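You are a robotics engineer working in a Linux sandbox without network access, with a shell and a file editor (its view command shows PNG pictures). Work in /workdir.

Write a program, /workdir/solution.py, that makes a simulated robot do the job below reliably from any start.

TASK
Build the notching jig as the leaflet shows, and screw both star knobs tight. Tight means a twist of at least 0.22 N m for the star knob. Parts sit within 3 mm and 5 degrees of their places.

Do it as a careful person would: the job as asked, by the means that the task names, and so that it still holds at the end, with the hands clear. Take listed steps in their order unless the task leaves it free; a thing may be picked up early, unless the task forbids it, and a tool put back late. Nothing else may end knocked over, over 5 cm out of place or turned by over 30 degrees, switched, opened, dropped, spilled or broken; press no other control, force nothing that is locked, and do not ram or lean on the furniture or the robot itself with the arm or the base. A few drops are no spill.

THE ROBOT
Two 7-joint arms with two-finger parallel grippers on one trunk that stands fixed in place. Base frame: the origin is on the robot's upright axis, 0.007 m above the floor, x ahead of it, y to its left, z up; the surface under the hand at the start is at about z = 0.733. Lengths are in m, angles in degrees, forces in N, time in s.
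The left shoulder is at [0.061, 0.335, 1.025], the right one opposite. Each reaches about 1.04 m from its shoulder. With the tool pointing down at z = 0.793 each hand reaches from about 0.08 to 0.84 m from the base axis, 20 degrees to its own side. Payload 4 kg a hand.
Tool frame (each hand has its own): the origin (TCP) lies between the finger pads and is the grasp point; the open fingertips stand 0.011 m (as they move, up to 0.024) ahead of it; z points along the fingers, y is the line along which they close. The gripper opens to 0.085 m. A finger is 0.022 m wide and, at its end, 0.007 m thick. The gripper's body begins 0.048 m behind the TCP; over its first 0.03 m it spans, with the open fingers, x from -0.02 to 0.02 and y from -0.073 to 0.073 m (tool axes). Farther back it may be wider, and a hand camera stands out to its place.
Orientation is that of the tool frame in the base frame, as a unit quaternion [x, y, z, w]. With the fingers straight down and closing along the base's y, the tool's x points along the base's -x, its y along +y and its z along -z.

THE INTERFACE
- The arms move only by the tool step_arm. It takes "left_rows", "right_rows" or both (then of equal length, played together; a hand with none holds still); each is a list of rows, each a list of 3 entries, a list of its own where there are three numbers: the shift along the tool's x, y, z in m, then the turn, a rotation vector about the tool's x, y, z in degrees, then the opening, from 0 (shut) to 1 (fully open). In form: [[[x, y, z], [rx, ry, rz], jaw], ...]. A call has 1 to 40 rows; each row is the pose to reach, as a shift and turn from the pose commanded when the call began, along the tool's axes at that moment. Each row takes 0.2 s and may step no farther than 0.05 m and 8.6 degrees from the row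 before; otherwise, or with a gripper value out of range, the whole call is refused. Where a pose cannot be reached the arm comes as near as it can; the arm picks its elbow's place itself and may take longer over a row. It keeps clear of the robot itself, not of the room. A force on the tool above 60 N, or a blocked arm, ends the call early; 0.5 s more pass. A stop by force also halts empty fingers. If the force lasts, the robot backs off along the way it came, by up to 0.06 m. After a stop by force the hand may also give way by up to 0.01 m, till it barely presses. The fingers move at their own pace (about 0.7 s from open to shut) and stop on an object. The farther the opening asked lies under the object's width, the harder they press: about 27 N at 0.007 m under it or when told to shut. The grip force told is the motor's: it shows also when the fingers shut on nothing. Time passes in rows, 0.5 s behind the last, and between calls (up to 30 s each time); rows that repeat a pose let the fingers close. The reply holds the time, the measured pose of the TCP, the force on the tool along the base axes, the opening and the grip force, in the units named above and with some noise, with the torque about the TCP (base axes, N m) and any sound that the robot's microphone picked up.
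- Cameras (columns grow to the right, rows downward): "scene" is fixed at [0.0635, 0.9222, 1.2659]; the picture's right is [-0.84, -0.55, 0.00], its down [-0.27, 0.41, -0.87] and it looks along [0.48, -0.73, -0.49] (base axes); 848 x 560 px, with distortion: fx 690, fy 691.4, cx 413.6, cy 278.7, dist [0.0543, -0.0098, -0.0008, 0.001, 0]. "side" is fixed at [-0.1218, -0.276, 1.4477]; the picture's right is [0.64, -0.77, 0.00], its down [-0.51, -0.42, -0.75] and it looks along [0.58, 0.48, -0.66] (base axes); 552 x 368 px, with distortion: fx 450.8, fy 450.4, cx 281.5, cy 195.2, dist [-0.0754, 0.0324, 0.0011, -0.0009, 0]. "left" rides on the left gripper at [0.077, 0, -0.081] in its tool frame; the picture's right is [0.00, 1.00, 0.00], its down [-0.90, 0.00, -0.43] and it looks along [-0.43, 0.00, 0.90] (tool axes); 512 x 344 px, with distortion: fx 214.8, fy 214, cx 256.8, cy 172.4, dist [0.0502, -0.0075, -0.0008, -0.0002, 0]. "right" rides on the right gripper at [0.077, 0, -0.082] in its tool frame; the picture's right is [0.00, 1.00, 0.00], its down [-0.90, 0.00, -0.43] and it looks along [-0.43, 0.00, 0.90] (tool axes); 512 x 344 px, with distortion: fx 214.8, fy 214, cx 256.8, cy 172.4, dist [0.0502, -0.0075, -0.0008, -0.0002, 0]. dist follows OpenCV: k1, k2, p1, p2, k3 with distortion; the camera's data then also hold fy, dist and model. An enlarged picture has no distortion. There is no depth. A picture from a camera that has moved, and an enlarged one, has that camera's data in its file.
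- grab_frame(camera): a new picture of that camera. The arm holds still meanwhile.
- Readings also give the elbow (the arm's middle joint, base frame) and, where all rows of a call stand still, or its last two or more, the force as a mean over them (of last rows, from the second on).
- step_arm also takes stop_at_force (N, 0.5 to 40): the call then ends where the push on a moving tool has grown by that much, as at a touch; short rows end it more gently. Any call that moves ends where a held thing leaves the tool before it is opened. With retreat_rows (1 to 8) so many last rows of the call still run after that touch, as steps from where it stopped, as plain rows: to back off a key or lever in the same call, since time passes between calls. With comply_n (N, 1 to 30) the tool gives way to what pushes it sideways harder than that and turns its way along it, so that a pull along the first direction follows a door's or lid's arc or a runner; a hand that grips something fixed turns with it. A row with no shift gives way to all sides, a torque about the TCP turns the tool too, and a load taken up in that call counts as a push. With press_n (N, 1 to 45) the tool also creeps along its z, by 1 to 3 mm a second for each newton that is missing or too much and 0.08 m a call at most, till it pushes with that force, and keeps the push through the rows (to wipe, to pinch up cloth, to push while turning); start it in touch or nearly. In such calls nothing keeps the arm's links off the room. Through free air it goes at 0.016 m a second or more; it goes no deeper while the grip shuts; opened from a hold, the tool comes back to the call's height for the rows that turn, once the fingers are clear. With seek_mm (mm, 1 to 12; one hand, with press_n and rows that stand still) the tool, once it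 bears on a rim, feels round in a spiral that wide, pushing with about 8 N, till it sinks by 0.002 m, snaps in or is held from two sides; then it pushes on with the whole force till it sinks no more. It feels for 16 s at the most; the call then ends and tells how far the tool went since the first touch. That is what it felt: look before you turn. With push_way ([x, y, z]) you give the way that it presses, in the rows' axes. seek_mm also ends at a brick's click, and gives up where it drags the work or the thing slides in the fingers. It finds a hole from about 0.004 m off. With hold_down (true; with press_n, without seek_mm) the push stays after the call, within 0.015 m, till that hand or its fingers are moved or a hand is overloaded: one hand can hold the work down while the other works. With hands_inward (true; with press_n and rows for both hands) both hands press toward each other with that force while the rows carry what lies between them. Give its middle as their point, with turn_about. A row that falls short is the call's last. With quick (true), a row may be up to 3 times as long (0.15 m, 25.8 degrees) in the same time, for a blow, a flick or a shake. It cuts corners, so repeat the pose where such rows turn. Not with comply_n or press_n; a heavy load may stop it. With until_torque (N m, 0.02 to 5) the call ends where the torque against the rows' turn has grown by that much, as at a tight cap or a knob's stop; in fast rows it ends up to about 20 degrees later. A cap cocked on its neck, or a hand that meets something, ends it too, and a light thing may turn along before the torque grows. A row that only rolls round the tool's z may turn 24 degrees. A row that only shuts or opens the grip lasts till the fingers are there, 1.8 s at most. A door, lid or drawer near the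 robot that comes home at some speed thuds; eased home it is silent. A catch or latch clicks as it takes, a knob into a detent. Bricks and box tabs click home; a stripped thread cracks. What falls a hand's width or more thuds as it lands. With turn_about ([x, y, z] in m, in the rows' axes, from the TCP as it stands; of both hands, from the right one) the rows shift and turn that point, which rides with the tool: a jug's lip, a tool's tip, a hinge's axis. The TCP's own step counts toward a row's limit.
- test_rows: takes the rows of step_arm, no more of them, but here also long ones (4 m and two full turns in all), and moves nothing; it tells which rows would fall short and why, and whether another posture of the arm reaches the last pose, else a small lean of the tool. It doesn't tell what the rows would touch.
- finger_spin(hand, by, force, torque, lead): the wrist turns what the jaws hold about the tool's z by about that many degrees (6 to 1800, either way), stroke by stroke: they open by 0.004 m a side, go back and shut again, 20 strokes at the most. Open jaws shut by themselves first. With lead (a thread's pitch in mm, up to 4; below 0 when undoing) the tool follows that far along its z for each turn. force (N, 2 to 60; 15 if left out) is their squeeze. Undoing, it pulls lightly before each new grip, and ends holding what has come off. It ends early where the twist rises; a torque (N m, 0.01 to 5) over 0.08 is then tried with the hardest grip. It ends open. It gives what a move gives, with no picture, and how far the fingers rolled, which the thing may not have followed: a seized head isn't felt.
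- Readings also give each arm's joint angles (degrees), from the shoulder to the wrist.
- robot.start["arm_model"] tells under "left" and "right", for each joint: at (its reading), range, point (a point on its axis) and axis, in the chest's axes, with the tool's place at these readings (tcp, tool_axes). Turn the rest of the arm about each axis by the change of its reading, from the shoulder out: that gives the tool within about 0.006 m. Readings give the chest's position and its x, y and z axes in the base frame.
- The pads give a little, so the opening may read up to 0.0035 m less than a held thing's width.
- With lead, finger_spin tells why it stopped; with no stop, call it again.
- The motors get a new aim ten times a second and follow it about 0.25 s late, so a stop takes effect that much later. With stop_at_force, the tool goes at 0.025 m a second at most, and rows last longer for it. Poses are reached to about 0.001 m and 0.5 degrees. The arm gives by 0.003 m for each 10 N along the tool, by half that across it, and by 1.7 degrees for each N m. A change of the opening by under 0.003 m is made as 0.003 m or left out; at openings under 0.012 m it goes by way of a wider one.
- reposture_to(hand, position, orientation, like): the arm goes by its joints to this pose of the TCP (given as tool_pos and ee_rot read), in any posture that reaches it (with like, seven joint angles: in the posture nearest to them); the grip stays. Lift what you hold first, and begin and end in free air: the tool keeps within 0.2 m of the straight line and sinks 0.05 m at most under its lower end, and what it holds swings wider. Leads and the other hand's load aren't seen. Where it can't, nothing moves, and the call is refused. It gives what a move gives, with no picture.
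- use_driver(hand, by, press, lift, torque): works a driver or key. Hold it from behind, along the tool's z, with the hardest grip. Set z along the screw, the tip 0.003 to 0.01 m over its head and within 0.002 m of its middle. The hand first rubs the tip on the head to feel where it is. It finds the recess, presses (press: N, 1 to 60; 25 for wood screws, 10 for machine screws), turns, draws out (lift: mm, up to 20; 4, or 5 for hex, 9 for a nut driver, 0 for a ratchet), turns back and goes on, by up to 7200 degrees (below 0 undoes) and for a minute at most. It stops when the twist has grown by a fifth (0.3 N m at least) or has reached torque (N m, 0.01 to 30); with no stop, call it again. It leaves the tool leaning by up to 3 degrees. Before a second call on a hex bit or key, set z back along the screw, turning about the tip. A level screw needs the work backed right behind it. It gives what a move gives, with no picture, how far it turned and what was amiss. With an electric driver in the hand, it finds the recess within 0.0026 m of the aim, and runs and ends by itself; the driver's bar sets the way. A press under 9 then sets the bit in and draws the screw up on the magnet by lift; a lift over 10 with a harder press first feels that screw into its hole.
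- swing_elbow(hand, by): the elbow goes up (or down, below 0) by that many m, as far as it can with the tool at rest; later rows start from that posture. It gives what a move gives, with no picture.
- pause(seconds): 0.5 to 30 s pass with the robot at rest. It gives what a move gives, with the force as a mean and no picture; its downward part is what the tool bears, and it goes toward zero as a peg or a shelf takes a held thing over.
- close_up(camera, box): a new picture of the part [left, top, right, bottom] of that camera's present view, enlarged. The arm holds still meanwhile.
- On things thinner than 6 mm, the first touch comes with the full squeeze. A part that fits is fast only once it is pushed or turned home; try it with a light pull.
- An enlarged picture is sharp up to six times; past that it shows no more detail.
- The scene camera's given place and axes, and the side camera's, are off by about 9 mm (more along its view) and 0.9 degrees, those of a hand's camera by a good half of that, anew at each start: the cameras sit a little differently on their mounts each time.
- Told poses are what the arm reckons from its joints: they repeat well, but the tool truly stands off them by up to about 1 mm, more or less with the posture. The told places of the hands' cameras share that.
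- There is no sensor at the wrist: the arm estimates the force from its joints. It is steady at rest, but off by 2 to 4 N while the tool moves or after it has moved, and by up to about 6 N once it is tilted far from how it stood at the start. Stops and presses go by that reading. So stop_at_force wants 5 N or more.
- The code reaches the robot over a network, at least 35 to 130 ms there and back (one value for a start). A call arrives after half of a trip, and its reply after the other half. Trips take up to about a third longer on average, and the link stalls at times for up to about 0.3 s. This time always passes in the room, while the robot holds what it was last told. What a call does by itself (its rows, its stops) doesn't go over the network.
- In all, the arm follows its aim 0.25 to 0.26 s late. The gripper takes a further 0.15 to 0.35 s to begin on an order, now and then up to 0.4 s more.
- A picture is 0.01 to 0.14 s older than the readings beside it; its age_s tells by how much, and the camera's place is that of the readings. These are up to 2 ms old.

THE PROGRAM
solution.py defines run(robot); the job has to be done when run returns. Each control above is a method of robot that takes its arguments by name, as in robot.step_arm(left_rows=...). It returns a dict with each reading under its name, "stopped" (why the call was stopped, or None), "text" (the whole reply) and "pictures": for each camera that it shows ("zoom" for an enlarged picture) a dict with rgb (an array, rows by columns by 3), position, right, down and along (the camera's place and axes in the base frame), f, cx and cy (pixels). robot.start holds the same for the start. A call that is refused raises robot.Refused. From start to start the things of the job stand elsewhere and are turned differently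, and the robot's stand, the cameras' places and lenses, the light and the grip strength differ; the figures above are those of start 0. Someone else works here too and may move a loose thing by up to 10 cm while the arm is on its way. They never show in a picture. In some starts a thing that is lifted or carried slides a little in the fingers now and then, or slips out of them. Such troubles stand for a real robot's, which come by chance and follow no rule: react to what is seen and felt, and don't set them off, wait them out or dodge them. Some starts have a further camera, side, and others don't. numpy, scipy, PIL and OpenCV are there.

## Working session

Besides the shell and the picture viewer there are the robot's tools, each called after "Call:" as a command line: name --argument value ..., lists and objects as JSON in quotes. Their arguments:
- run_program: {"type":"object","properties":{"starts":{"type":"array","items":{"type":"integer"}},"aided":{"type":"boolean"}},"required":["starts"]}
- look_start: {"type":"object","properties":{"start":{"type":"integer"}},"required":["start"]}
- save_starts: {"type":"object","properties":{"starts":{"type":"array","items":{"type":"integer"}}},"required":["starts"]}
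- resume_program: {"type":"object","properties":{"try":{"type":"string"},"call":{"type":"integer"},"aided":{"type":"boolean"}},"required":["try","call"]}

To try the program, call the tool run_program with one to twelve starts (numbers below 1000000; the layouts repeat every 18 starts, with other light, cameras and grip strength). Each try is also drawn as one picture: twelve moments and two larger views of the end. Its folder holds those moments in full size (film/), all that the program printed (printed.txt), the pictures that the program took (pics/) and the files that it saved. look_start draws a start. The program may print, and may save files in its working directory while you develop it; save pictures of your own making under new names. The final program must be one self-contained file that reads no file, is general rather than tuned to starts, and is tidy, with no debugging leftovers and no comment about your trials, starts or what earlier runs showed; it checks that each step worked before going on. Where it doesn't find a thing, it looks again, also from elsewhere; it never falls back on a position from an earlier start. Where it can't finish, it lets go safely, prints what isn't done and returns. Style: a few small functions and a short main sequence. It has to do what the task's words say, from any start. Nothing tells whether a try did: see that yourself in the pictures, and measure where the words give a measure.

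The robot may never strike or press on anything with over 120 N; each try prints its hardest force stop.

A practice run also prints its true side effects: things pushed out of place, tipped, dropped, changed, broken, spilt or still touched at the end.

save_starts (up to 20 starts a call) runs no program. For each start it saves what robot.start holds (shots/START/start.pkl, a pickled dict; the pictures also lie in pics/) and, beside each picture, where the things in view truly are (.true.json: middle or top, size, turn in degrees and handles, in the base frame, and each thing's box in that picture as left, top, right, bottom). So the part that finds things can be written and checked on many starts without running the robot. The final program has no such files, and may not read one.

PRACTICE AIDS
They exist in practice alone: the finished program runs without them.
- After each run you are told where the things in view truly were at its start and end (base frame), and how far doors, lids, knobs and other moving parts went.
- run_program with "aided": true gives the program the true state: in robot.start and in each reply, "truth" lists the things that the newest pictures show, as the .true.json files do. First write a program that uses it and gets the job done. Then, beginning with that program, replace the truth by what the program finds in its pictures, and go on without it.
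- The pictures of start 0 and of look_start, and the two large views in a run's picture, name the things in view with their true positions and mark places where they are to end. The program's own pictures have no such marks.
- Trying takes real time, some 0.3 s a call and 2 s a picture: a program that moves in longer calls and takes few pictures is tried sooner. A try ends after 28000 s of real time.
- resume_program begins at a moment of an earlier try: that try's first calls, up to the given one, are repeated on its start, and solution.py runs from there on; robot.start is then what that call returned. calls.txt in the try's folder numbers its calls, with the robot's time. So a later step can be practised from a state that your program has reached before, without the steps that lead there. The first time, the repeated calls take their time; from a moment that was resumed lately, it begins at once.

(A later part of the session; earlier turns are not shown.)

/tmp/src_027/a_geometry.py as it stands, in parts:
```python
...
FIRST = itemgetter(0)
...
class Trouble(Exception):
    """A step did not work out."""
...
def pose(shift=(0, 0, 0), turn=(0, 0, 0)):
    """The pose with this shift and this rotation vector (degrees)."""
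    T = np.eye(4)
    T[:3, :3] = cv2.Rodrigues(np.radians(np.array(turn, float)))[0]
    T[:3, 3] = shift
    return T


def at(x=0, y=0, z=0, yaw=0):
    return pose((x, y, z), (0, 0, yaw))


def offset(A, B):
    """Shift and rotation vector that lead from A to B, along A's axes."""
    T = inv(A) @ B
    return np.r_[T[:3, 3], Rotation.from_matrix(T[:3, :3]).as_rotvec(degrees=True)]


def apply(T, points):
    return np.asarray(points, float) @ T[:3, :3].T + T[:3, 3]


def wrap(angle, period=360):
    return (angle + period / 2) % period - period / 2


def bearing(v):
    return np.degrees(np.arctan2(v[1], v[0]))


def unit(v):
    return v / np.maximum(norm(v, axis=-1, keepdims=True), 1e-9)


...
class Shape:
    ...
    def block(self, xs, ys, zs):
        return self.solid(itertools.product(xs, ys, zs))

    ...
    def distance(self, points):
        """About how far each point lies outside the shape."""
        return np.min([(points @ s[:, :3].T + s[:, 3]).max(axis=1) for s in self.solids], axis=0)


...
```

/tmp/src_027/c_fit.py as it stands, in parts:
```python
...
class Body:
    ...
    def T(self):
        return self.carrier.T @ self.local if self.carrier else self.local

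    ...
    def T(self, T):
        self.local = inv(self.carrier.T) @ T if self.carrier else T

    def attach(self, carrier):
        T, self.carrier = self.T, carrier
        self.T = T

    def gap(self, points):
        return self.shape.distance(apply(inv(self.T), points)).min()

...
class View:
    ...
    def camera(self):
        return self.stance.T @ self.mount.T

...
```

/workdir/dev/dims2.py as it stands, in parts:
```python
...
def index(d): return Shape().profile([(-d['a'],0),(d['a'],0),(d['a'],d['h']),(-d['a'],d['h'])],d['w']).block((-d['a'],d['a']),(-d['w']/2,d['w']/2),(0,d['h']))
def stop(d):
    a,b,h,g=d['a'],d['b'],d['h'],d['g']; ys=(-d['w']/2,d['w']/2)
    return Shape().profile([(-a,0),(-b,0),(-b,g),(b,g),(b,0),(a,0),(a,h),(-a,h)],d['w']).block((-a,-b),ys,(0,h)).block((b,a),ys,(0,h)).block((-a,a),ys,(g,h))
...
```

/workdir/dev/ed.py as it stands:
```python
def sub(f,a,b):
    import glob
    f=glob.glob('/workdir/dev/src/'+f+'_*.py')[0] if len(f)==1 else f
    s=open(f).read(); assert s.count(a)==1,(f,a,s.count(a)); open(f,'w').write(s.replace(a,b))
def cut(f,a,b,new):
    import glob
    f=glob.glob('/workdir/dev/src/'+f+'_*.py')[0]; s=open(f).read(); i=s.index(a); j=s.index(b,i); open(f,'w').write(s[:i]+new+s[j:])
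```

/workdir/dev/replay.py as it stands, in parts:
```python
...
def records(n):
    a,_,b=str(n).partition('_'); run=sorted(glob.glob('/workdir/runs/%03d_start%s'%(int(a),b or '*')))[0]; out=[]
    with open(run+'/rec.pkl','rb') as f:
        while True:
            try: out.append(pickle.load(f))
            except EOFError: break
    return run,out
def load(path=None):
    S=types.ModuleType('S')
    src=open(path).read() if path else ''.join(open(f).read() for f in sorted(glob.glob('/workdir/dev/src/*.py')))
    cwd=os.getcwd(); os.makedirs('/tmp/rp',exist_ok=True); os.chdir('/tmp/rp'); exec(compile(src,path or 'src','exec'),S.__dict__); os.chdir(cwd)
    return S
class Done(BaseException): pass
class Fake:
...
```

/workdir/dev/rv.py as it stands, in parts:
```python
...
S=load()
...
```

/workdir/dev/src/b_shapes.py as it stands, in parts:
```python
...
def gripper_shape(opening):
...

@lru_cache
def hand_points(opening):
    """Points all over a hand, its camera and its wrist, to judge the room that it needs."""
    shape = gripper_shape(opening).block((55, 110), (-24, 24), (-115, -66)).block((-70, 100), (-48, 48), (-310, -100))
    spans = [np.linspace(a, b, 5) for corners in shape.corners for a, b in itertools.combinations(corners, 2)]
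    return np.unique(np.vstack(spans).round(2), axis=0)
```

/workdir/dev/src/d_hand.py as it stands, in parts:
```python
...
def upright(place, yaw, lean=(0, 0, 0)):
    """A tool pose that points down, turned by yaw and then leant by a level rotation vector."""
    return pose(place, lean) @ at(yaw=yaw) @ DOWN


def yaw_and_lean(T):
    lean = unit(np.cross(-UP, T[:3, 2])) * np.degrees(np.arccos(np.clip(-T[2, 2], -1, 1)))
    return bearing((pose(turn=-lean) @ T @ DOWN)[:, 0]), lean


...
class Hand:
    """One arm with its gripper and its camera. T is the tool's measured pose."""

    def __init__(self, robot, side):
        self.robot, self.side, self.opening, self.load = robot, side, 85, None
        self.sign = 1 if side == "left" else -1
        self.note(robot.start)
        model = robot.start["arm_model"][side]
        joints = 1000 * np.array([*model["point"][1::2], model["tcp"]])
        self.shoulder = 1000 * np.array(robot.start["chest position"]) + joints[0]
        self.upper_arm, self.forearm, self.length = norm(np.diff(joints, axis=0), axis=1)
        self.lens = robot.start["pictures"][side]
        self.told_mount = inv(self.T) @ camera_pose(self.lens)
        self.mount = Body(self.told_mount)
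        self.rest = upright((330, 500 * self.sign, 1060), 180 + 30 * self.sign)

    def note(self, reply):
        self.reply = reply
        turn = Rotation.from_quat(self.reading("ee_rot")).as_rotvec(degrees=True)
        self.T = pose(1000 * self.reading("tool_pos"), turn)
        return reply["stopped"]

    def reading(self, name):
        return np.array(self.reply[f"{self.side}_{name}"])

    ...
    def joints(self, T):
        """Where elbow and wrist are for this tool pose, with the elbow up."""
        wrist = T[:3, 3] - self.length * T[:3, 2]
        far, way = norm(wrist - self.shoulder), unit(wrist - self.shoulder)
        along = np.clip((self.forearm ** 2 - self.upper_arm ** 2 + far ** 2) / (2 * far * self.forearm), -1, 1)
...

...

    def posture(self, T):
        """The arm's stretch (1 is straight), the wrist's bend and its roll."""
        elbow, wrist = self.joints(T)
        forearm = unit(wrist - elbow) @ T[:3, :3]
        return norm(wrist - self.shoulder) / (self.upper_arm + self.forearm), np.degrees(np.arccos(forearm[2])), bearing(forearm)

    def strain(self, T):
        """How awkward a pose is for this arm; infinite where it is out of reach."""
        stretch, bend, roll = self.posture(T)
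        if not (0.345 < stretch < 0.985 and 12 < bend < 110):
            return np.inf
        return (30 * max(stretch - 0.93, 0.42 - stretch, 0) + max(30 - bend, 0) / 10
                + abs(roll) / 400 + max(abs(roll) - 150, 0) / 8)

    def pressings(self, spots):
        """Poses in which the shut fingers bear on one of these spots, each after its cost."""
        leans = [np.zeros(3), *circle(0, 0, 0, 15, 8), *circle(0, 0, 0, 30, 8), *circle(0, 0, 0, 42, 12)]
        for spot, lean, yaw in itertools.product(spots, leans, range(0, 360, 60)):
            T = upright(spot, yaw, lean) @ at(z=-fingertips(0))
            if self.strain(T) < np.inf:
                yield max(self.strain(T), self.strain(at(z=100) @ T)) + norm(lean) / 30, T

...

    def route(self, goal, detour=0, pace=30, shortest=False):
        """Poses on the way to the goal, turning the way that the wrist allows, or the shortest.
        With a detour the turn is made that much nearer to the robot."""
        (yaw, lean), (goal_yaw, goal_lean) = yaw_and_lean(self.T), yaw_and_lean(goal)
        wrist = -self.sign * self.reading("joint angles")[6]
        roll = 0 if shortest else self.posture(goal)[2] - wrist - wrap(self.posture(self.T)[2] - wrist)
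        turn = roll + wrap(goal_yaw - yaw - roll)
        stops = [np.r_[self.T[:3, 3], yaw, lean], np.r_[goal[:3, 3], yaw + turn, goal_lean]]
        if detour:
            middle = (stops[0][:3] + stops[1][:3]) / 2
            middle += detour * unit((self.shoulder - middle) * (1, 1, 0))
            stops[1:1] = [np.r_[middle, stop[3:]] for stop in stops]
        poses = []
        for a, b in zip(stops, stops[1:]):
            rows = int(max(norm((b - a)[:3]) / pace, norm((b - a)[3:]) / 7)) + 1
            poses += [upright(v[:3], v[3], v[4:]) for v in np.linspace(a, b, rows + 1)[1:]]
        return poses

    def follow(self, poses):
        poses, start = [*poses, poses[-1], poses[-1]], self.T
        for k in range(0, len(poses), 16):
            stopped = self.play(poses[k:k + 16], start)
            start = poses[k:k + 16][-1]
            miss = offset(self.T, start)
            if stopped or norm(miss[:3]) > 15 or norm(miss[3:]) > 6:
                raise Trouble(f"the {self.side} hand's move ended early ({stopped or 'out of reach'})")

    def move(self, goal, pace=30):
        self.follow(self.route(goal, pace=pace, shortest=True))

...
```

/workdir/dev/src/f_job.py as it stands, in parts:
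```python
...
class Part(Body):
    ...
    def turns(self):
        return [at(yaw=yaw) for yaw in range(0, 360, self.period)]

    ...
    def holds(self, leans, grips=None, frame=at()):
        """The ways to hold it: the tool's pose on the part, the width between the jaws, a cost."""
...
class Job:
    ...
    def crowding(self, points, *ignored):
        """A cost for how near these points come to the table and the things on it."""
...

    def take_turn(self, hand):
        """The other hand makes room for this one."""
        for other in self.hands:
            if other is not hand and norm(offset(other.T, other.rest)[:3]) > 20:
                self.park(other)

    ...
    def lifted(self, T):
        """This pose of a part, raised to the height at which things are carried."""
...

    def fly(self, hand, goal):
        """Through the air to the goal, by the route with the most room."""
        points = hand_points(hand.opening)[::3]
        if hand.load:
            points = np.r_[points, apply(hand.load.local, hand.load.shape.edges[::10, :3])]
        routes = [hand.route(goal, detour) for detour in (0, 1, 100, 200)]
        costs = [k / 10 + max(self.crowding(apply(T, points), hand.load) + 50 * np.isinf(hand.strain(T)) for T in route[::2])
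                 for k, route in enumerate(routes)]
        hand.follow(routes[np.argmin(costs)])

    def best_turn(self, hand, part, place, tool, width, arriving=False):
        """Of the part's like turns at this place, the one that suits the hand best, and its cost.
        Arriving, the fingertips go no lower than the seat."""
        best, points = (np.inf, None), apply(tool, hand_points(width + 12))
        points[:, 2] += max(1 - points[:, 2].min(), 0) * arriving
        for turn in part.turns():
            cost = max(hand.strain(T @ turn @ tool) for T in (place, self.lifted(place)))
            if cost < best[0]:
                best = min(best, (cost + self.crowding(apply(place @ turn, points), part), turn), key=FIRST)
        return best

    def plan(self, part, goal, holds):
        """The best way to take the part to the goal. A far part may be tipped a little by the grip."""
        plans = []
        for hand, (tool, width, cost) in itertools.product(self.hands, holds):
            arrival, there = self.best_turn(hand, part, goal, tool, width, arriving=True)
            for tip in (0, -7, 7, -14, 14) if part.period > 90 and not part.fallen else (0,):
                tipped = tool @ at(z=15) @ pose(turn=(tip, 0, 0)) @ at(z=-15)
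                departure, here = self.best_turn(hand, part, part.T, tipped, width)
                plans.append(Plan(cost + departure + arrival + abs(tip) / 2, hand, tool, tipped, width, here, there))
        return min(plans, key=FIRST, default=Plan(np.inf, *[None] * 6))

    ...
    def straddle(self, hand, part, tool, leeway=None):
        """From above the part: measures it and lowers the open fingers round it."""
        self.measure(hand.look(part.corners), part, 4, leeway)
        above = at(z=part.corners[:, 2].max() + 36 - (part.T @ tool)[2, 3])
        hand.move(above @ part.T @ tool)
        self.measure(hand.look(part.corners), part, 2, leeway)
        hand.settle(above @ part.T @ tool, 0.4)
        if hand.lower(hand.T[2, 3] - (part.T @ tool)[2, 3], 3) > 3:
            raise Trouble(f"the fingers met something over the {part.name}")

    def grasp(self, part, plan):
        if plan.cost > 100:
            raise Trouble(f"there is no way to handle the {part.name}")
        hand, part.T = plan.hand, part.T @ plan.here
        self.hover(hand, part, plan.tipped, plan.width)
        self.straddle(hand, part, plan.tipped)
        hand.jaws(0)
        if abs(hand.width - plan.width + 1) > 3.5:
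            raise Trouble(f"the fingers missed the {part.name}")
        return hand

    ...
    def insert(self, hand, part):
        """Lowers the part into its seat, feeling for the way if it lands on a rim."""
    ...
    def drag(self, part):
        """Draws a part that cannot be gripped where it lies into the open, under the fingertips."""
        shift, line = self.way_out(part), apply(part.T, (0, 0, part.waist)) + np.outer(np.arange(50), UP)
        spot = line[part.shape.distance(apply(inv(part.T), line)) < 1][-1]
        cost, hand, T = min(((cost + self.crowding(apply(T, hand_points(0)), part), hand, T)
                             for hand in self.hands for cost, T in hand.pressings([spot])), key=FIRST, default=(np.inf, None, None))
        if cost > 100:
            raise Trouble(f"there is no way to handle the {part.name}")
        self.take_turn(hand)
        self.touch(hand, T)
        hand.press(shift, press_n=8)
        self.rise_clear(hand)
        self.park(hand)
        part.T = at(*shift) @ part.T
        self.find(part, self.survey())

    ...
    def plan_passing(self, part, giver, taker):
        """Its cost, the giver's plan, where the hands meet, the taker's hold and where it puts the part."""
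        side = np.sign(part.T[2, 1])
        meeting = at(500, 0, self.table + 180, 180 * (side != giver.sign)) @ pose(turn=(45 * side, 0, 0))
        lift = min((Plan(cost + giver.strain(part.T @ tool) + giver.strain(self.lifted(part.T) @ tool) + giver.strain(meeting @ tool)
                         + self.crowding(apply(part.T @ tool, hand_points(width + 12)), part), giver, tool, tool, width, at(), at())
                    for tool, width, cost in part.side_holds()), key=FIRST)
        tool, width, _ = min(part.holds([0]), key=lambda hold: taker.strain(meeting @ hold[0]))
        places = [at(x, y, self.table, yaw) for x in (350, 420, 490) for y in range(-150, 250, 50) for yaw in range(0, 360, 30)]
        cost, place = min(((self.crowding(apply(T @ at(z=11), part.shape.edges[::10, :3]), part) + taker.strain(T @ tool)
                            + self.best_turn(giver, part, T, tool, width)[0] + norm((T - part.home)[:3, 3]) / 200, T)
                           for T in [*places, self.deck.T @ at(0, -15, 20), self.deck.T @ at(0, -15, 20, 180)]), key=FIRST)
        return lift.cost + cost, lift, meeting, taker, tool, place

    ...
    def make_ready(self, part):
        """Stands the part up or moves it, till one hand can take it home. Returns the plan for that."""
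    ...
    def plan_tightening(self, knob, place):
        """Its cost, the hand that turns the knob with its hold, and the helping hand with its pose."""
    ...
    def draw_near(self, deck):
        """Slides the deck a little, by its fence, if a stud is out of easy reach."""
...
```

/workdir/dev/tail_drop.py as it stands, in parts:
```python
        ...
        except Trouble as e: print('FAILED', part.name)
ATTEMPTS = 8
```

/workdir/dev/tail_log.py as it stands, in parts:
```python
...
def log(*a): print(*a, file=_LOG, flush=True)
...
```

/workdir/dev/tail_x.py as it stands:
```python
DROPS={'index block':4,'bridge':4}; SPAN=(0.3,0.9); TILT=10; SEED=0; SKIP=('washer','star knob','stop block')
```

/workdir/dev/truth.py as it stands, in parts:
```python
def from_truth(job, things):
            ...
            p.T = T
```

```bash
cd /workdir && cat > dev/calls.sh <<'E'
#!/bin/bash
# calls.sh RUN_START a b: the log between two calls
a=${1%%_*}; f=/workdir/runs/$(printf %03d $a)_start${1##*_}/log.txt
awk -v a=$2 -v b=$3 '/^   #/{n=substr($1,2)+0} n>=a&&n<=b' $f | grep -v "^PLAN" | sed -E "s/ t=[0-9.]+//; s/stopped in row ([0-9]+) \((left|right) hand\): /STOP\1 /; s/the force on the tool changed.*/force/; s/ Tz [-0-9.]+//; s/ +/ /g; s/\[ /[/g; s/ \]/]/g; s/ 0\.[0-9]s / /; s/'//g" | cut -c1-${4:-190}
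E
chmod +x dev/calls.sh; grep -c "^DRAG" runs/029*/log.txt; dev/calls.sh 29_18 119 126; echo; dev/calls.sh 29_18 150 157; echo; dev/calls.sh 29_26 120 128;
```

```text
runs/029_start18/log.txt:0
runs/029_start21/log.txt:1
runs/029_start26/log.txt:1
 #119 step l 8r [-14.99 -0.13 11.31] [0. 0. 0.] {stop_at_force: 8} -> [389.9 220.6 776.1] F [1.1, 2.6, 2.8] w 52.4 0.0 q [-2, 74, -40, 71, 24, 100, 153] 
 #120 step l 3r [0. 0. 0.] [0. -0. -0.] -> [389.9 220.6 776.4] F [1.0, 2.5, 2.9] w 40.0 32.1 q [-2, 74, -40, 71, 24, 100, 153] 
 fit [index block] 1 r2 q=0.92 [0.43 0.06 0.01 -0. -0.02 -0.] @ [365.16 227.47 755.81] 75.23
 #122 step l 13r [88.9 0.94 -66.84] [-0. -0. 0.] -> [389.6 220.8 887.4] F [0.8, 2.8, 2.2] w 40.0 31.8 q [-3, 63, -43, 71, 19, 109, 152] 
SET_DOWN [left] call 122
 #123 step l 16r [-11.47 -0.57 5.99] [9.6 -6.6 -110.2] -> [391.7 219.5 874.1] F [-0.7, 1.8, 0.5] w 40.0 32.1 q [12, 50, -9, 80, 3, 93, 62] 
 #124 step l 12r [2.58 -5.88 4.93] [3.8 5.4 -69.] -> [392.9 219. 866.9] F [-1.3, 2.2, 1.0] w 40.0 31.6 q [23, 45, 11, 86, -7, 86, 4] 
 held index block 0.92
 #126 step l 4r [34.59 -0.51 47.19] [0.2 -0.4 -0.1] -> [392.3 219.7 807.5] F [1.6, 2.2, 2.0] w 0.0 25.5 q [23, 51, 10, 88, -7, 79, 4] STOP4 the held thing left the tool; the commanded pose i
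TROUBLE the index block slipped out of the fingers 126
RECOVER [] call 126

 #150 step l 9r [-131.1 253.52 19.7] [-6.3 5.3 -40.] -> [342.9 215. 1040.] F [0.9, 1.1, 0.2] w 85.3 0.0 q [-63, -16, -69, 111, -15, 67, -72] 
 #152 step l 6r [154.92 15.02 9.86] [-0.1 -0.2 -0.1] -> [410.8 355.6 1039.3] F [-0.1, 0.2, 0.3] w 85.3 0.0 q [-70, 8, -72, 106, 9, 64, -75] 
 tried index block 8 0.95[368. 221. 756.][0. 1. -0.] 0.95[351. 225. 756.][-0. 1. -0.]
MOUNT [index block] call 153
RELAY [index block] call 153
PICK [index block] call 153
 #154 repo l -> [330. 499.8 1059.9] F [0.6, 0.5, 0.9] w 85.3 0.1 q [-34, 2, -2, 102, 0, 76, 2] 
 #155 step r 16r [-226.84 -406.66 108.86] [7.4 33.2 -11.1] -> [337.3 -34. 951.4] F [1.5, -0.8, 0.2] w 52.1 0.1 q [30, 28, -57, 116, 62, 71, -138] 
 #156 step r 11r [-105.42 -246.39 23.15] [1.2 19.1 -6.4] -> [340.2 204.1 895.1] F [1.9, -2.3, 0.6] w 52.1 0.1 q [67, 60, -39, 73, 80, 94, -134] 
TROUBLE the right hands move ended early (out of reach) 156
RECOVER [] call 156
 #157 step r 3r [-0. 0. -0.] [0. 0. -0.] -> [340.4 204.2 895.2] F [1.6, -2.5, 1.0] w 62.1 0.1 q [67, 60, -39, 73, 80, 94, -134] 

 #121 step l 5r [-1.43 0.17 66.16] [-0.1 -0.2 0.3] -> [406.9 119. 821.1] F [0.3, -1.1, 0.9] w 24.0 0.1 q [28, 32, -4, 112, 2, 36, -39] 
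 fit [index block] 1 r2 q=0.94 [-0. 0.3 0.03 0. -0. 0.] @ [407.54 118.27 767.4] -174.41
 #123 step l 3r [0.25 0.39 -0.27] [0.4 0.3 0.3] -> [407.3 117.9 821.2] F [0.0, -1.7, 0.2] w 24.0 0.0 q [29, 32, -3, 112, 3, 37, -40] 
 #124 step l 9r [-0. 0.09 21.88] [0. 0. -0.] {stop_at_force: 8} -> [407. 118.3 799.6] F [0.0, -1.1, 1.2] w 24.0 0.0 q [29, 34, -3, 113, 3, 33, -40] 
 #125 step l 3r [0. 0. 0.] [0. 0. -0.] -> [407. 118.3 799.6] F [0.0, -1.1, 1.1] w 6.0 38.0 q [29, 34, -3, 113, 3, 33, -40] 
 fit [index block] 1 r2 q=0.94 [0.02 0.23 0.04 0.03 -0.01 -0.] @ [407.55 118.04 767.44] -174.66
 #127 step l 12r [0.15 -0.38 -88.03] [-0. -0. -0.] -> [407.3 118.3 888.] F [1.1, 0.1, -0.8] w 6.0 37.0 q [29, 25, -4, 108, 2, 48, -39] 
 #128 step l 12r [-38.6 89.23 0.32] [0. 0.3 68.7] -> [381.7 40.5 886.6] F [1.0, -0.6, -0.3] w 0.0 31.1 q [29, 29, -18, 103, 12, 50, -1] STOP9 the held thing left the tool; the commanded pose
TROUBLE the index block slipped out of the fingers 128
RECOVER [] call 128
```

```bash
cd /workdir && dev/calls.sh 29_21 215 221; echo; dev/calls.sh 29_21 241 250; echo; dev/calls.sh 29_26 268 279;
```

```text
 #215 step l 12r [-70.53 441.92 19.09] [-6.2 4.9 -39.7] -> [489.4 81.6 1040.7] F [-1.0, 1.0, -0.3] w 85.1 0.1 q [26, 22, -9, 81, 8, 71, -106] 
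 #217 step l 6r [155.47 72.22 16.19] [-0.2 0.5 -0.2] -> [612.4 203. 1040.4] F [-0.6, 0.5, -0.1] w 85.1 0.0 q [11, 31, -5, 67, 5, 75, -86] 
 tried index block 8 0.86[552. 72. 754.][0. 1. -0.] 0.86[534. 69. 754.][-0. 1. -0.]
MOUNT [index block] call 218
RELAY [index block] call 218
PICK [index block] call 218
 #219 repo l -> [329.1 500. 1060.2] F [-0.4, 0.3, 0.6] w 85.1 0.0 q [-29, 2, 4, 102, 0, 76, 3] 
 #220 step r 16r [-39.43 -200.54 60.08] [21. -1.8 107.6] -> [396.1 -306.5 1000.2] F [-2.1, -1.5, 1.5] w 52.4 0.0 q [-20, -4, -19, 123, -7, 44, -134] 
 #221 step r 16r [-157.11 113.6 88.27] [-8.4 -19.3 107.6] -> [450.6 -147.9 950.6] F [-1.1, -0.3, 1.4] w 52.4 0.1 q [-101, -78, -53, 128, -86, 96, -175] 
TROUBLE the right hands move ended early (out of reach) 221
RECOVER [] call 221

 #241 step r 9r [-9.73 -293.52 39.67] [-0. 0.4 -0.5] -> [656.1 -110.6 1039.6] F [-1.2, 0.5, 1.1] w 85.1 0.0 q [17, 42, -12, 47, 12, 84, -96] 
 #243 step r 9r [-197.82 218.39 -38.99] [-0. -0.2 0.2] -> [380.3 -0.2 1040.] F [-0.8, -0.6, 0.5] w 85.1 0.0 q [38, 18, -16, 87, 12, 71, -127] 
 tried deck 1 0.72[580. 142. 731.][-0. -0. 1.]
SEARCH [deck] call 244
 tried deck 3 0.72[580. 142. 731.][-0. -0. 1.] 0.51[581. 140. 724.][-0. 0. 1.]
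 tried leaflet 1 0.72[933. 178. 731.][0. -0. 1.]
SEARCH [leaflet] call 244
 tried leaflet 3 0.72[933. 178. 731.][0. -0. 1.] 0.71[933. 178. 732.][0. -0. 1.]
MOUNT [index block] call 244
RELAY [index block] call 244
PICK [index block] call 244
 #245 step r 16r [-21.74 -138.88 174.12] [33. 36. -75.6] -> [527.1 67.4 884.4] F [-1.1, -0.5, 2.7] w 52.4 0.0 q [59, 40, 2, 112, 110, 36, -148] 
 fit [index block] 1 r4 q=0.85 [0.94 0.04 0.03 -0. -0.66 0.] @ [551.61 71.88 754.39] -79.56
 #247 step r 6r [-72.82 0.12 54.56] [-0.5 0.2 0.1] -> [526.9 68.2 793.1] F [-2.2, 0.4, 2.6] w 52.0 0.0 q [57, 52, -1, 112, 122, 44, -163] 
 fit [index block] 1 r2 q=0.90 [-0.15 0.12 0.04 -0. 0.02 0.] @ [551.54 72.02 754.51] -79.53
 #249 step r 3r [0. 0.46 -0.7] [0.1 -0.2 0.] -> [526.5 67.3 794.5] F [-1.9, 0.7, 2.7] w 52.4 0.1 q [57, 52, -1, 112, 122, 44, -163] 
 #250 step r 8r [-15.61 0.02 11.73] [-0. -0. 0.] {stop_at_force: 8} -> [527.6 68.4 781.9] F [-1.8, -0.4, 1.7] w 52.4 0.0 q [56, 54, -2, 112, 123, 45, -164] STOP8 force
TROUBLE the fingers met something over the index block 250
RECOVER [] call 250

 #268 step l 12r [-0.11 -0.08 30.82] [0. 0. 0.] {stop_at_force: 8} -> [409. 117. 793.8] F [-0.2, 0.0, 4.2] w 18.0 38.6 q [14, 38, -24, 112, 26, 35, -1] 
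 #269 step l 3r [-0. -0. 0.] [-0. -0. 0.] -> [408.9 117. 793.8] F [-0.2, 0.2, 1.3] w 28.1 0.0 q [14, 38, -24, 112, 26, 35, -1] 
 #270 step l 9r [0.04 0.07 -40.] [-0. -0. 0.] -> [408.8 117.2 832.9] F [-0.1, 0.1, -1.5] w 28.1 0.1 q [12, 34, -27, 110, 22, 41, 2] 
 #271 step l 9r [0.04 0.08 -46.4] [-0. -0. 0.] -> [408.8 116.9 879.5] F [0.4, -0.7, 0.3] w 28.1 0.1 q [10, 29, -30, 107, 19, 49, 5] 
RELAY [index block] call 271
PICK [index block] call 271
 #272 step l 16r [-1.55 16.26 -21.26] [41.5 41.4 -82.9] -> [395.1 108.7 901.1] F [0.4, 0.1, -0.4] w 52.0 0.0 q [79, 36, 13, 117, 54, 58, -146] 
 #273 step l 1r [0. 0. 0.] [0. -0. 0.] -> [395.1 108.7 901.1] F [0.4, 0.1, -0.5] w 52.0 0.0 q [79, 36, 13, 117, 54, 58, -146] 
 fit [index block] 1 r4 q=0.92 [0.71 0.06 0.16 -0. -0.26 0.] @ [415.82 123.03 770.3] -54.47
 #275 step l 6r [-74.15 -0.21 54.38] [-0.3 -0.3 0.4] -> [393.8 108.7 808.7] F [0.7, 0.6, -1.3] w 52.0 0.0 q [79, 49, 13, 118, 60, 49, -160] 
 fit [index block] 1 r2 q=0.95 [-0.26 0.14 -0.25 0. -0.01 0.] @ [415.87 123.39 770.44] -54.48
 #277 step l 3r [0.59 0.57 0.05] [-0.1 0.1 0.] -> [394.3 107.7 808.8] F [0.5, 0.8, -1.2] w 52.0 0.1 q [79, 49, 13, 118, 60, 49, -159] 
 #278 step l 3r [1.12 -0.24 0.42] [-0.1 0.3 0.] -> [395.4 108.4 810.] F [0.6, 0.8, -1.6] w 52.0 0.0 q [79, 49, 13, 118, 60, 49, -159] 
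 #279 step l 8r [-15.23 0. 11.57] [-0. 0. -0.] {stop_at_force: 8} -> [395.9 108.9 801.] F [0.1, 1.5, -1.5] w 52.0 0.1 q [79, 50, 13, 118, 61, 48, -161] STOP6 force
TROUBLE the fingers met something over the index block 279
RECOVER [] call 279
```

```bash
cd /workdir && cat > /tmp/t7.py <<'E'
import sys; sys.path.insert(0,'/workdir/dev')
from rv import *
from numpy.linalg import inv
for n,c,side,deck in (('29_21',250,'right',S.at(581,142,731.5,-174)),('29_26',279,'left',S.at(425,105,747.3,-174)),('29_18',119,'left',S.at(354,213,733,75)),('29_18',156,'right',S.at(354,213,733,75))):
    run,recs=records(n); job=S.Job(Fake(recs)); h=job.hands[side=='right']; h.note(recs[c][2]); job.deck.T=deck
    sh=S.gripper_shape(52).block((55, 110), (-24, 24), (-115, -66)).block((-70, 100), (-48, 48), (-310, -100))
    P=S.apply(inv(h.T),job.deck.corners); d=sh.distance(P)
    print(n,'sparse gap',job.deck.gap(S.apply(h.T,S.hand_points(52))),'reverse',d.min(),P[d.argmin()],len(S.hand_points(52)),h.posture(h.T),h.joints(h.T),h.reading('elbow'))
print(recs[156][2]['text'][:600])
E
python3 /tmp/t7.py; cat dev/plans.py | head -40
```

```text
29_21 sparse gap 1.6662286324376083 reverse -4.8393361883426 [-19.16 -14.53 -59.86] 1086 (np.float64(0.5803741483038385), np.float64(43.25660820070032), np.float64(-164.5478852825867)) (array([ 240.94,  -48.01, 1272.49]), array([285.65,  21.64, 969.15])) [ 0.25 -0.05  1.27]
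29_26 sparse gap 6.82584168525743 reverse -5.9427196675518985 [ -58.91    9.42 -105.94] 1086 (np.float64(0.536358102777573), np.float64(56.86598611172308), np.float64(165.30430670306922)) (array([ 171.07,   33.31, 1295.81]), array([195.6 , -33.14, 989.4 ])) [0.13 0.01 1.29]
29_18 sparse gap 1.2378903921486426 reverse 20.57912786509999 [-31.4   79.03 -23.75] 1086 (np.float64(0.8066331644227233), np.float64(94.19071280605678), np.float64(-178.28940546487868)) (array([ 431.28,  216.35, 1198.88]), array([629.17, 156.89, 961.79])) [0.46 0.35 1.15]
29_18 sparse gap 80.11490602538552 reverse 78.57499883186142 [-99.57 110.85  17.97] 1086 (np.float64(0.8060684109088416), np.float64(73.38862667040301), np.float64(-125.1514227538395)) (array([  86.39,    2.55, 1276.24]), array([ 103.32,  253.85, 1087.98])) [0.21 0.   1.24]
time: 359.6
left_tool_pos: [0.3299, 0.4999, 1.06]
left_ee_rot: [0.965, 0.261, 0.001, -0.001]
left_force: [0.0, 1.8, 0.3]
left_torque: [-0.33, 0.04, -0.15]
left_gripper_width: 0.0853
left_grip_force: 0.0
left_joint angles: [-34.5, 1.9, -2.3, 102.1, 0.2, 75.9, 1.9]
left_elbow: [0.0681, 0.3418, 1.445]
right_tool_pos: [0.3402, 0.2041, 0.8951]
right_ee_rot: [0.895, -0.101, 0.432, 0.041]
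right_force: [1.9, -2.3, 0.6]
right_torque: [0.16, 0.16, 0.42]
right_gripper_width: 0.0521
right_grip_force: 0.1
right_joint angles: [66.9, 59.7, -39.3, 73.3, 80.0, 93.6, -134.2]
right_elbow: [0.208, 0.0, 1.24]
righ
import sys; sys.path.insert(0,'/workdir/dev')
from replay import *; import json, time
from multiprocessing import Pool
S=load(); exec(open('/workdir/dev/truth.py').read(),S.__dict__)
def things(n): return [t for f in glob.glob(f'/workdir/shots/{n}/pics/*.true.json') for t in json.load(open(f))['things']]
def one(n):
    R=types.SimpleNamespace(start=pickle.load(open(f'/workdir/shots/{n}/start.pkl','rb'))); job=S.Job(R); S.from_truth(job,things(n)); job.table=job.deck.T[2,3]; out=[]; t=time.time()
    for p in job.steps:
        if p is job.knobs[0]:
            def grasp(part,plan): out.append(f'SHIFT {plan.hand.side[0]}{plan.cost:.0f}'); raise Done()
            job.grasp=grasp
            try: job.draw_near(job.deck)
            except Done as e:
                L=e.__traceback__.tb_next.tb_frame.f_locals; job.deck.T=L['shift']@job.deck.T; out.append(str(L['shift'][:2,3].round())+str(round(min(o[0] for o in L['options']))))
        leans=[0] if p in job.knobs else S.LEANS
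        r=job.plan(p,p.home,leans); s=p.name[:3]+':'
        if r[0]>100:
            places=[job.deck.T@S.at(x,-15,20,yaw) for x in (-50,15) for yaw in (0,90)]
            q,T=min(((job.plan(p,T,S.LEANS),T) for T in places),key=lambda p:p[0][0]); s+=f'RELAY {q[1].side[0]}{q[0]:.0f}>'; p.T=T; r=job.plan(p,p.home,leans)
        s+=f'{r[1].side[0]}{r[0]:.0f}/{np.degrees(np.arccos(-r[2][2,2])):.0f}'; p.T=p.home; p.attach(p.base)
        tip=S.offset(r.tool,r.tipped)[3]
        if abs(tip)>1: s+=f'TIP{tip:.0f}'
        if p in job.knobs:
            r=job.plan_tightening(p,p.T); s+=f'[{r[1].side[0]}{r[0]:.0f}'
            if r[6] is not None:
                arm=r[1].links(p.T@r[2]); s+=f' g{S.cdist(S.apply(r[6],S.hand_points(0)),arm).min():.0f},{S.cdist(r[5].links(r[6])[:,:2],arm[:,:2]).min():.0f}]'
        out.append(s)
    return f'{n} '+' '.join(out)+f' {time.time()-t:.0f}s'
if __name__=='__main__':
    with Pool(os.cpu_count()) as P: print('\n'.join(P.map(one,[int(a) for a in sys.argv[1:]] or range(18))))
```

```bash
cd /workdir && cat > dev/plans.py <<'E'
import sys; sys.path.insert(0,'/workdir/dev')
from replay import *; import json, time
from multiprocessing import Pool
S=load(); exec(open('/workdir/dev/truth.py').read(),S.__dict__)
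def things(n): return [t for f in glob.glob(f'/workdir/shots/{n}/pics/*.true.json') for t in json.load(open(f))['things']]
def one(n):
    R=types.SimpleNamespace(start=pickle.load(open(f'/workdir/shots/{n}/start.pkl','rb'))); job=S.Job(R); S.from_truth(job,things(n)); job.table=job.deck.T[2,3]; out=[]; t=time.time()
    for p in job.steps:
        if p is job.knobs[0]:
            def grasp(part,plan): out.append(f'SHIFT {plan.hand.side[0]}{plan.cost:.0f}'); raise Done()
            job.grasp=grasp
            try: job.draw_near(job.deck)
            except Done as e:
                L=e.__traceback__.tb_next.tb_frame.f_locals; job.deck.T=L['shift']@job.deck.T
        job.pick=lambda part,plan: out.append(f'RELAY {plan.hand.side[0]}{plan.cost:.0f}')
        job.set_down=lambda hand,T: setattr(p,'T',T)
        r=job.make_ready(p); s=f'{p.name[0]}:{r[1].side[0]}{r[0]:.0f}/{np.degrees(np.arccos(-r[2][2,2])):.0f}'; p.T=p.home; p.attach(p.base)
        tip=S.offset(r.tool,r.tipped)[3]
        if abs(tip)>1: s+=f'T{tip:.0f}'
        if p in job.knobs:
            r=job.plan_tightening(p,p.T); s+=f'[{r[1].side[0]}{r[0]:.0f}]'
        out.append(s)
    return f'{n} '+' '.join(out)
if __name__=='__main__':
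    with Pool(os.cpu_count()) as P: print('\n'.join(P.map(one,[int(a) for a in sys.argv[1:]] or range(18))))
E
time python3 dev/plans.py > /tmp/plans_a.txt; cat /tmp/plans_a.txt
python3 - <<'E'
import sys; sys.path.insert(0,'dev')
from ed import *
s=open('dev/src/b_shapes.py').read(); s=s[:s.index('@lru_cache')]
open('dev/src/b_shapes.py','w').write(s+'''@lru_cache
def hand_shape(opening):
    """The gripper with its camera and the wrist."""
    return gripper_shape(opening).block((55, 110), (-24, 24), (-115, -66)).block((-70, 100), (-48, 48), (-310, -100))


@lru_cache
def hand_points(opening):
    """Points all over a hand, to judge the room that it needs."""
    spans = [np.linspace(a, b, 5) for corners in hand_shape(opening).corners for a, b in itertools.combinations(corners, 2)]
    return np.unique(np.vstack(spans).round(2), axis=0)


''')
cut('d','    def route(','    def follow(','''    def path(self, goal, pace, detour=0, extra_turn=0):
        """Poses on the way to the goal. With a detour the turn is made that much nearer to the robot."""
        (yaw, lean), (goal_yaw, goal_lean) = yaw_and_lean(self.T), yaw_and_lean(goal)
        stops = [np.r_[self.T[:3, 3], yaw, lean], np.r_[goal[:3, 3], yaw + wrap(goal_yaw - yaw) + extra_turn, goal_lean]]
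        if detour:
            middle = (stops[0][:3] + stops[1][:3]) / 2
            middle += detour * unit((self.shoulder - middle) * (1, 1, 0))
            stops[1:1] = [np.r_[middle, stop[3:]] for stop in stops]
        poses = []
        for a, b in zip(stops, stops[1:]):
            rows = int(max(norm((b - a)[:3]) / pace, norm((b - a)[3:]) / 7)) + 1
            poses += [upright(v[:3], v[3], v[4:]) for v in np.linspace(a, b, rows + 1)[1:]]
        return poses

    def winding(self, path):
        """How far the wrist will be rolled at the end of the path."""
        rolls = [-self.sign * self.reading("joint angles")[6], *(self.posture(T)[2] for T in path)]
        return abs(np.degrees(np.unwrap(np.radians(rolls))[-1]))

    def route(self, goal, pace=30, detour=0):
        """The path that turns the way that the wrist allows."""
        return min((self.path(goal, pace, detour, extra_turn) for extra_turn in (0, -360, 360)), key=self.winding)

''')
sub('d','self.follow(self.route(goal, pace=pace, shortest=True))','self.follow(self.path(goal, pace))')
sub('f','hand.route(goal, detour)','hand.route(goal, detour=detour)')
sub('d','''        self.sign = 1 if side == "left" else -1
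''','''        self.sign = 1 if side == "left" else -1
        self.setbacks = []
''')
sub('d','''    """One arm with its gripper and its camera. T is the tool's measured pose."""''','''    """One arm with its gripper and its camera. T is the tool's measured pose, and the setbacks
    are poses at which something went wrong."""''')
cut('d','    def posture(','    def pressings(','''    def posture(self, T):
        """The arm's stretch (1 is straight), the wrist's bend and its roll."""
        elbow, wrist = self.joints(T)
        forearm = unit(wrist - elbow) @ T[:3, :3]
        return norm(wrist - self.shoulder) / (self.upper_arm + self.forearm), np.degrees(np.arccos(forearm[2])), bearing(forearm)

    def strain(self, T):
        """How awkward a pose is for this arm; infinite where it is out of reach."""
        stretch, bend, roll = self.posture(T)
        to_other_arm = norm(self.joints(T)[1][:2] - self.shoulder[:2] * (1, -1))
        if not (0.345 < stretch < 0.985 and 12 < bend < 110 and to_other_arm > 250):
            return np.inf
        setbacks = sum(abs((T - setback) * (60, 60, 60, 1)).max() < 25 for setback in self.setbacks)
        return (30 * max(stretch - 0.93, 0.42 - stretch, 0) + max(30 - bend, 0) / 10
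                + abs(roll) / 400 + max(abs(roll) - 150, 0) / 8 + 20 * setbacks)

''')
sub('d','''                raise Trouble(f"the {self.side} hand's move''','''                self.setbacks.append(poses[-1])
                raise Trouble(f"the {self.side} hand's move''')
sub('f','''            raise Trouble(f"the fingers met something''','''            hand.setbacks.append(part.T @ tool)
            raise Trouble(f"the fingers met something''')
sub('f','''            raise Trouble(f"the fingers missed''','''            hand.setbacks.append(hand.T)
            raise Trouble(f"the fingers missed''')
sub('f','''    def take_turn(''','''    def tightness(self, T, opening, *ignored):
        """A cost for how little room a hand has at this pose."""
        corners = np.vstack([body.corners for body in self.scene if body not in ignored])
        poked = hand_shape(opening).distance(apply(inv(T), corners)).min() < 0
        return self.crowding(apply(T, hand_points(opening)), *ignored) + 100 * poked

    def take_turn(''')
cut('f','        best, points = (np.inf, None), apply','    def plan(','''        best, lowest = (np.inf, None), apply(tool, hand_points(width + 12))[:, 2].min()
        tool = at(z=max(1 - lowest, 0) * (arriving and place[2, 2] > 0.9)) @ tool
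        for turn in part.turns():
            cost = max(hand.strain(T @ turn @ tool) for T in (place, self.lifted(place)))
            if cost < best[0]:
                best = min(best, (cost + self.tightness(place @ turn @ tool, width + 12, part), turn), key=FIRST)
        return best

''')
sub('f','self.crowding(apply(part.T @ tool, hand_points(width + 12)), part)','self.tightness(part.T @ tool, width + 12, part)')
sub('f','self.crowding(apply(T, hand_points(0)), part)','self.tightness(T, 0, part)')
E
time python3 dev/plans.py > /tmp/plans_b.txt; diff /tmp/plans_a.txt /tmp/plans_b.txt
```

```text
0 i:r4/0 f:l3/0 w:r1/0 w:l2/10 s:l0/0[r1] s:l1/0[l1] s:l1/10 b:l1/0
1 i:l4/0 f:l0/0 w:r1/0 w:r1/0 s:l0/0[r1] s:r0/0[r1] s:r0/0 b:l0/0
2 i:l4/0 f:l0/0 w:l4/30 w:r3/20 SHIFT l1 s:l1/0[l3] s:r0/0[r1] s:l2/20 b:l0/0
3 i:l4/0 f:l5/0T-7 w:l2/10 w:r1/0 SHIFT l0 s:l0/0[l9] RELAY r2 s:r0/0[r1] s:r1/10 b:l0/0
4 i:l4/0 f:l0/0 w:l2/0 w:r1/0 s:l0/0[l0] s:r0/0[r0] s:r0/0 b:l1/0
5 i:l4/10 f:l1/0 w:l4/30 w:r3/20 SHIFT l2 s:l0/0[l1] s:l1/0[r2] s:l2/20 b:l1/0
6 i:r4/0 f:l1/10 w:l1/0 w:r1/0 s:l0/0[l0] s:r0/0[r1] s:l0/0 b:l1/10
7 i:r4/0 f:l1/0 w:l1/0 w:r1/0 s:l0/0[r2] s:r0/0[r2] s:l0/0 b:l1/10
8 i:l4/0 f:l0/0 w:l1/0 w:r1/0 s:l0/0[r1] s:r0/0[r1] s:l0/0 b:l0/0
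9 i:l4/0 f:l0/0 w:r1/0 w:r1/0 s:r0/0[l1] s:l0/0[l1] s:l0/0 b:l1/0
10 i:l4/0 f:l2/20 w:l1/0 w:l1/0 SHIFT l1 s:l0/0[l0] s:l0/0[r1] s:l0/0 b:l1/10
11 i:r4/0 f:l2/10 w:r1/0 w:l1/0 s:l0/0[r0] s:l0/0[l0] s:l0/0 b:l1/10
12 i:l4/0 f:l1/0 w:r1/0 w:l1/0 s:l0/0[l1] s:l0/0[l1] s:l0/0 b:l1/0
13 i:l4/0 f:l1/0 w:r2/0 w:r1/0 s:r1/0[l0] s:l0/0[r0] s:l1/0 b:l0/0
14 i:l4/0 f:l0/0 w:r2/0 w:r1/0 s:r1/0[r2] s:r0/0[r1] s:r0/0 b:l0/0
15 i:r5/10 f:l0/0 w:l1/0 w:r1/0 s:l0/0[l0] s:l0/0[r1] s:l0/0 b:l1/10
16 i:l4/0 f:l2/10 w:l2/10 w:l2/10 SHIFT l0 s:l0/0[l1] s:l1/0[l1] s:l0/0 b:l7/40
17 i:l4/10 f:l2/0 w:l1/0 w:r3/20 s:r0/0[r1] s:l2/0[l3] s:r0/0 b:l1/0
7c7
< 6 i:r4/0 f:l1/10 w:l1/0 w:r1/0 s:l0/0[l0] s:r0/0[r1] s:l0/0 b:l1/10
---
> 6 i:l6/30 f:l1/10 w:l1/0 w:r1/0 s:l0/0[l0] s:r0/0[r1] s:l0/0 b:l1/10
10c10
< 9 i:l4/0 f:l0/0 w:r1/0 w:r1/0 s:r0/0[l1] s:l0/0[l1] s:l0/0 b:l1/0
---
> 9 i:l5/10 f:l0/0 w:r1/0 w:r1/0 s:r0/0[l1] s:l0/0[l1] s:l0/0 b:l1/0
real	1m42.482s
user	3m14.258s
sys	0m0.065s

real	1m59.745s
user	3m46.046s
sys	0m0.078s
```

```bash
cd /workdir && cat > /tmp/t8.py <<'E'
import sys; sys.path.insert(0,'/workdir/dev')
from plans import *
from numpy.linalg import inv
np.set_printoptions(precision=1,suppress=True)
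for n in (6,9):
    R=types.SimpleNamespace(start=pickle.load(open(f'/workdir/shots/{n}/start.pkl','rb'))); job=S.Job(R); S.from_truth(job,things(n)); job.table=job.deck.T[2,3]
    p=job.index
    for h in job.hands:
        for tool,w,c in p.holds([0]):
            for P in (p.T,p.home):
                T=P@tool
                print(n,h.side,T[:3,3],round(h.strain(T),1),round(job.tightness(T,18,p),1),round(np.linalg.norm(h.joints(T)[1][:2]-h.shoulder[:2]*(1,-1))))
E
python3 /tmp/t8.py
```

```text
6 left [238.  235.  763.9] inf 0.0 597
6 left [465.5 199.5 777.9] 1.4 3.4 672
6 left [238.  235.  763.9] inf 0.0 597
6 left [465.5 199.5 777.9] 0.1 3.4 672
6 right [238.  235.  763.9] inf 0.0 203
6 right [465.5 199.5 777.9] 0.3 3.4 426
6 right [238.  235.  763.9] inf 0.0 203
6 right [465.5 199.5 777.9] 0.1 3.4 426
9 left [ 305.  -291.   774.9] inf 0.0 245
9 left [452.5  80.5 788.9] 0.1 3.4 568
9 left [ 305.  -291.   774.9] inf 0.0 245
9 left [452.5  80.5 788.9] 0.3 3.4 568
9 right [ 305.  -291.   774.9] inf 0.0 670
9 right [452.5  80.5 788.9] 0.3 3.4 464
9 right [ 305.  -291.   774.9] inf 0.0 670
9 right [452.5  80.5 788.9] 0.1 3.4 464
```

```bash
cd /workdir && sed -i 's/to_other_arm > 250/to_other_arm > 175/' dev/src/d_hand.py && python3 dev/plans.py 6 9 && echo "DROPS={'index block':5}; SPAN=(0.1,0.9); TILT=10; SEED=0; SKIP=('washer','star knob','stop block','fence','bridge')" > dev/tail_x.py && sed -i 's/^ATTEMPTS = 8/ATTEMPTS = 9/' dev/tail_drop.py && dev/build.sh log drop x && echo ok
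```

```text
6 i:r4/0 f:l1/10 w:l1/0 w:r1/0 s:l0/0[l0] s:r0/0[r1] s:l0/0 b:l1/10
9 i:l4/0 f:l0/0 w:r1/0 w:r1/0 s:r0/0[l1] s:l0/0[l1] s:l0/0 b:l1/0
ok
```

Call:
run_program --starts '[18,21,26]' --aided true

```text
start 18: the program ran to its end; ended at 766 s after 369 calls; force stops 0; side effects: none; picture: runs/030_start18/film.png
truly, at the start (base frame, m): jig deck middle [0.354, 0.213, 0.768], turned 75.0 degrees; low bridge middle [0.515, 0.539, 0.751], turned -180.0 degrees; dark index block middle [0.508, 0.151, 0.741], turned -172.0 degrees; notched fence middle [0.496, 0.426, 0.763], turned 6.0 degrees; stop block middle [0.562, 0.303, 0.756], turned -140.0 degrees; washer middle [0.553, -0.045, 0.757], turned -109.0 degrees; washer middle [0.535, -0.096, 0.757], turned -109.0 degrees; star knob middle [0.372, -0.166, 0.744], turned -116.0 degrees; star knob middle [0.555, 0.103, 0.744], turned -34.0 degrees; washer holder middle [0.536, -0.094, 0.746], turned -109.0 degrees; leaflet middle [0.778, 0.223, 0.865], turned -92.0 degrees
truly, at the end (base frame, m): 
@ 62 Trouble: DROP
@ 138 Trouble: the index block slipped out of the fingers
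@ 181 Trouble: DROP
@ 240 Trouble: DROP
@ 319 Trouble: DROP
OK index block

start 21: the program ran to its end; ended at 1619 s after 822 calls; force stops 0; side effects: none; picture: runs/030_start21/film.png
truly, at the start (base frame, m): jig deck middle [0.581, 0.142, 0.768], turned -174.0 degrees; low bridge middle [0.612, 0.507, 0.751], turned -178.0 degrees; dark index block middle [0.492, 0.006, 0.741], turned 26.0 degrees; notched fence middle [0.782, 0.202, 0.763], turned -90.0 degrees; stop block middle [0.709, -0.047, 0.756], turned -82.0 degrees; washer middle [0.623, -0.115, 0.757], turned -85.0 degrees; washer middle [0.627, -0.169, 0.757], turned -85.0 degrees; star knob middle [0.473, -0.169, 0.744], turned -115.0 degrees; star knob middle [0.771, -0.121, 0.744], turned -45.0 degrees; washer holder middle [0.627, -0.167, 0.746], turned -85.0 degrees
truly, at the end (base frame, m): jig deck middle [0.581, 0.142, 0.768], turned -174.0 degrees; low bridge middle [0.612, 0.507, 0.751], turned -178.0 degrees; dark index block middle [0.565, 0.155, 0.755], turned 98.0 degrees; notched fence middle [0.782, 0.202, 0.763], turned -90.0 degrees; stop block middle [0.709, -0.047, 0.756], turned -82.0 degrees; washer middle [0.623, -0.115, 0.757], turned -85.0 degrees; washer middle [0.627, -0.169, 0.757], turned -85.0 degrees; star knob middle [0.473, -0.169, 0.744], turned -115.0 degrees; star knob middle [0.771, -0.121, 0.744], turned -45.0 degrees; dark wedge middle [0.52, 0.612, 0.776], turned -90.0 degrees; dark wedge middle [0.52, 0.672, 0.776], turned -90.0 degrees; wedge holder middle [0.52, 0.642, 0.747], turned -90.0 degrees
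@ 61 Trouble: DROP
@ 127 Trouble: DROP
@ 217 Trouble: DROP
@ 299 Trouble: DROP
@ 403 Trouble: the index block cannot be brought to its place
@ 507 Trouble: the index block cannot be brought to its place
@ 609 Trouble: the index block cannot be brought to its place
@ 717 Trouble: the index block cannot be brought to its place
@ 817 Trouble: the index block cannot be brought to its place
FAILED index block

start 26: the program ran to its end; ended at 1352 s after 721 calls; force stops 0; side effects: none; picture: runs/030_start26/film.png
truly, at the start (base frame, m): jig deck middle [0.425, 0.105, 0.785], turned -174.0 degrees; low bridge middle [0.502, 0.452, 0.767], turned -12.0 degrees; dark index block middle [0.375, -0.027, 0.757], turned 69.0 degrees; notched fence middle [0.485, 0.278, 0.779], turned -9.0 degrees; stop block middle [0.393, -0.237, 0.772], turned 125.0 degrees; washer middle [0.511, -0.084, 0.774], turned -53.0 degrees; washer middle [0.544, -0.127, 0.774], turned -53.0 degrees; star knob middle [0.393, -0.126, 0.761], turned 143.0 degrees; star knob middle [0.556, -0.255, 0.761], turned -62.0 degrees; washer holder middle [0.543, -0.126, 0.763], turned -53.0 degrees; leaflet middle [0.828, 0.201, 0.881], turned -85.0 degrees
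truly, at the end (base frame, m): jig deck middle [0.425, 0.105, 0.785], turned -174.0 degrees; low bridge middle [0.502, 0.452, 0.767], turned -12.0 degrees; dark index block middle [0.409, 0.119, 0.771], turned -83.0 degrees; notched fence middle [0.485, 0.278, 0.779], turned -9.0 degrees; stop block middle [0.393, -0.237, 0.772], turned 125.0 degrees; washer middle [0.511, -0.084, 0.774], turned -53.0 degrees; washer middle [0.544, -0.127, 0.774], turned -53.0 degrees; star knob middle [0.393, -0.126, 0.761], turned 143.0 degrees; star knob middle [0.556, -0.255, 0.761], turned -62.0 degrees; dark wedge middle [0.326, 0.582, 0.792], turned -84.0 degrees; dark wedge middle [0.32, 0.641, 0.792], turned -84.0 degrees; wedge holder middle [0.323, 0.611, 0.763], turned -84.0 degrees
@ 60 Trouble: DROP
@ 126 Trouble: the index block slipped out of the fingers
@ 213 Trouble: DROP
@ 253 Trouble: the index block slipped out of the fingers
@ 292 Trouble: the left hand's move ended early (stopped in row 4 (left hand): the held thing left the tool; the commanded pose is now the measured one)
@ 402 Trouble: the index block cannot be brought to its place
@ 514 Trouble: the index block cannot be brought to its place
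@ 615 Trouble: the index block cannot be brought to its place
@ 717 Trouble: the index block cannot be brought to its place
FAILED index block
```

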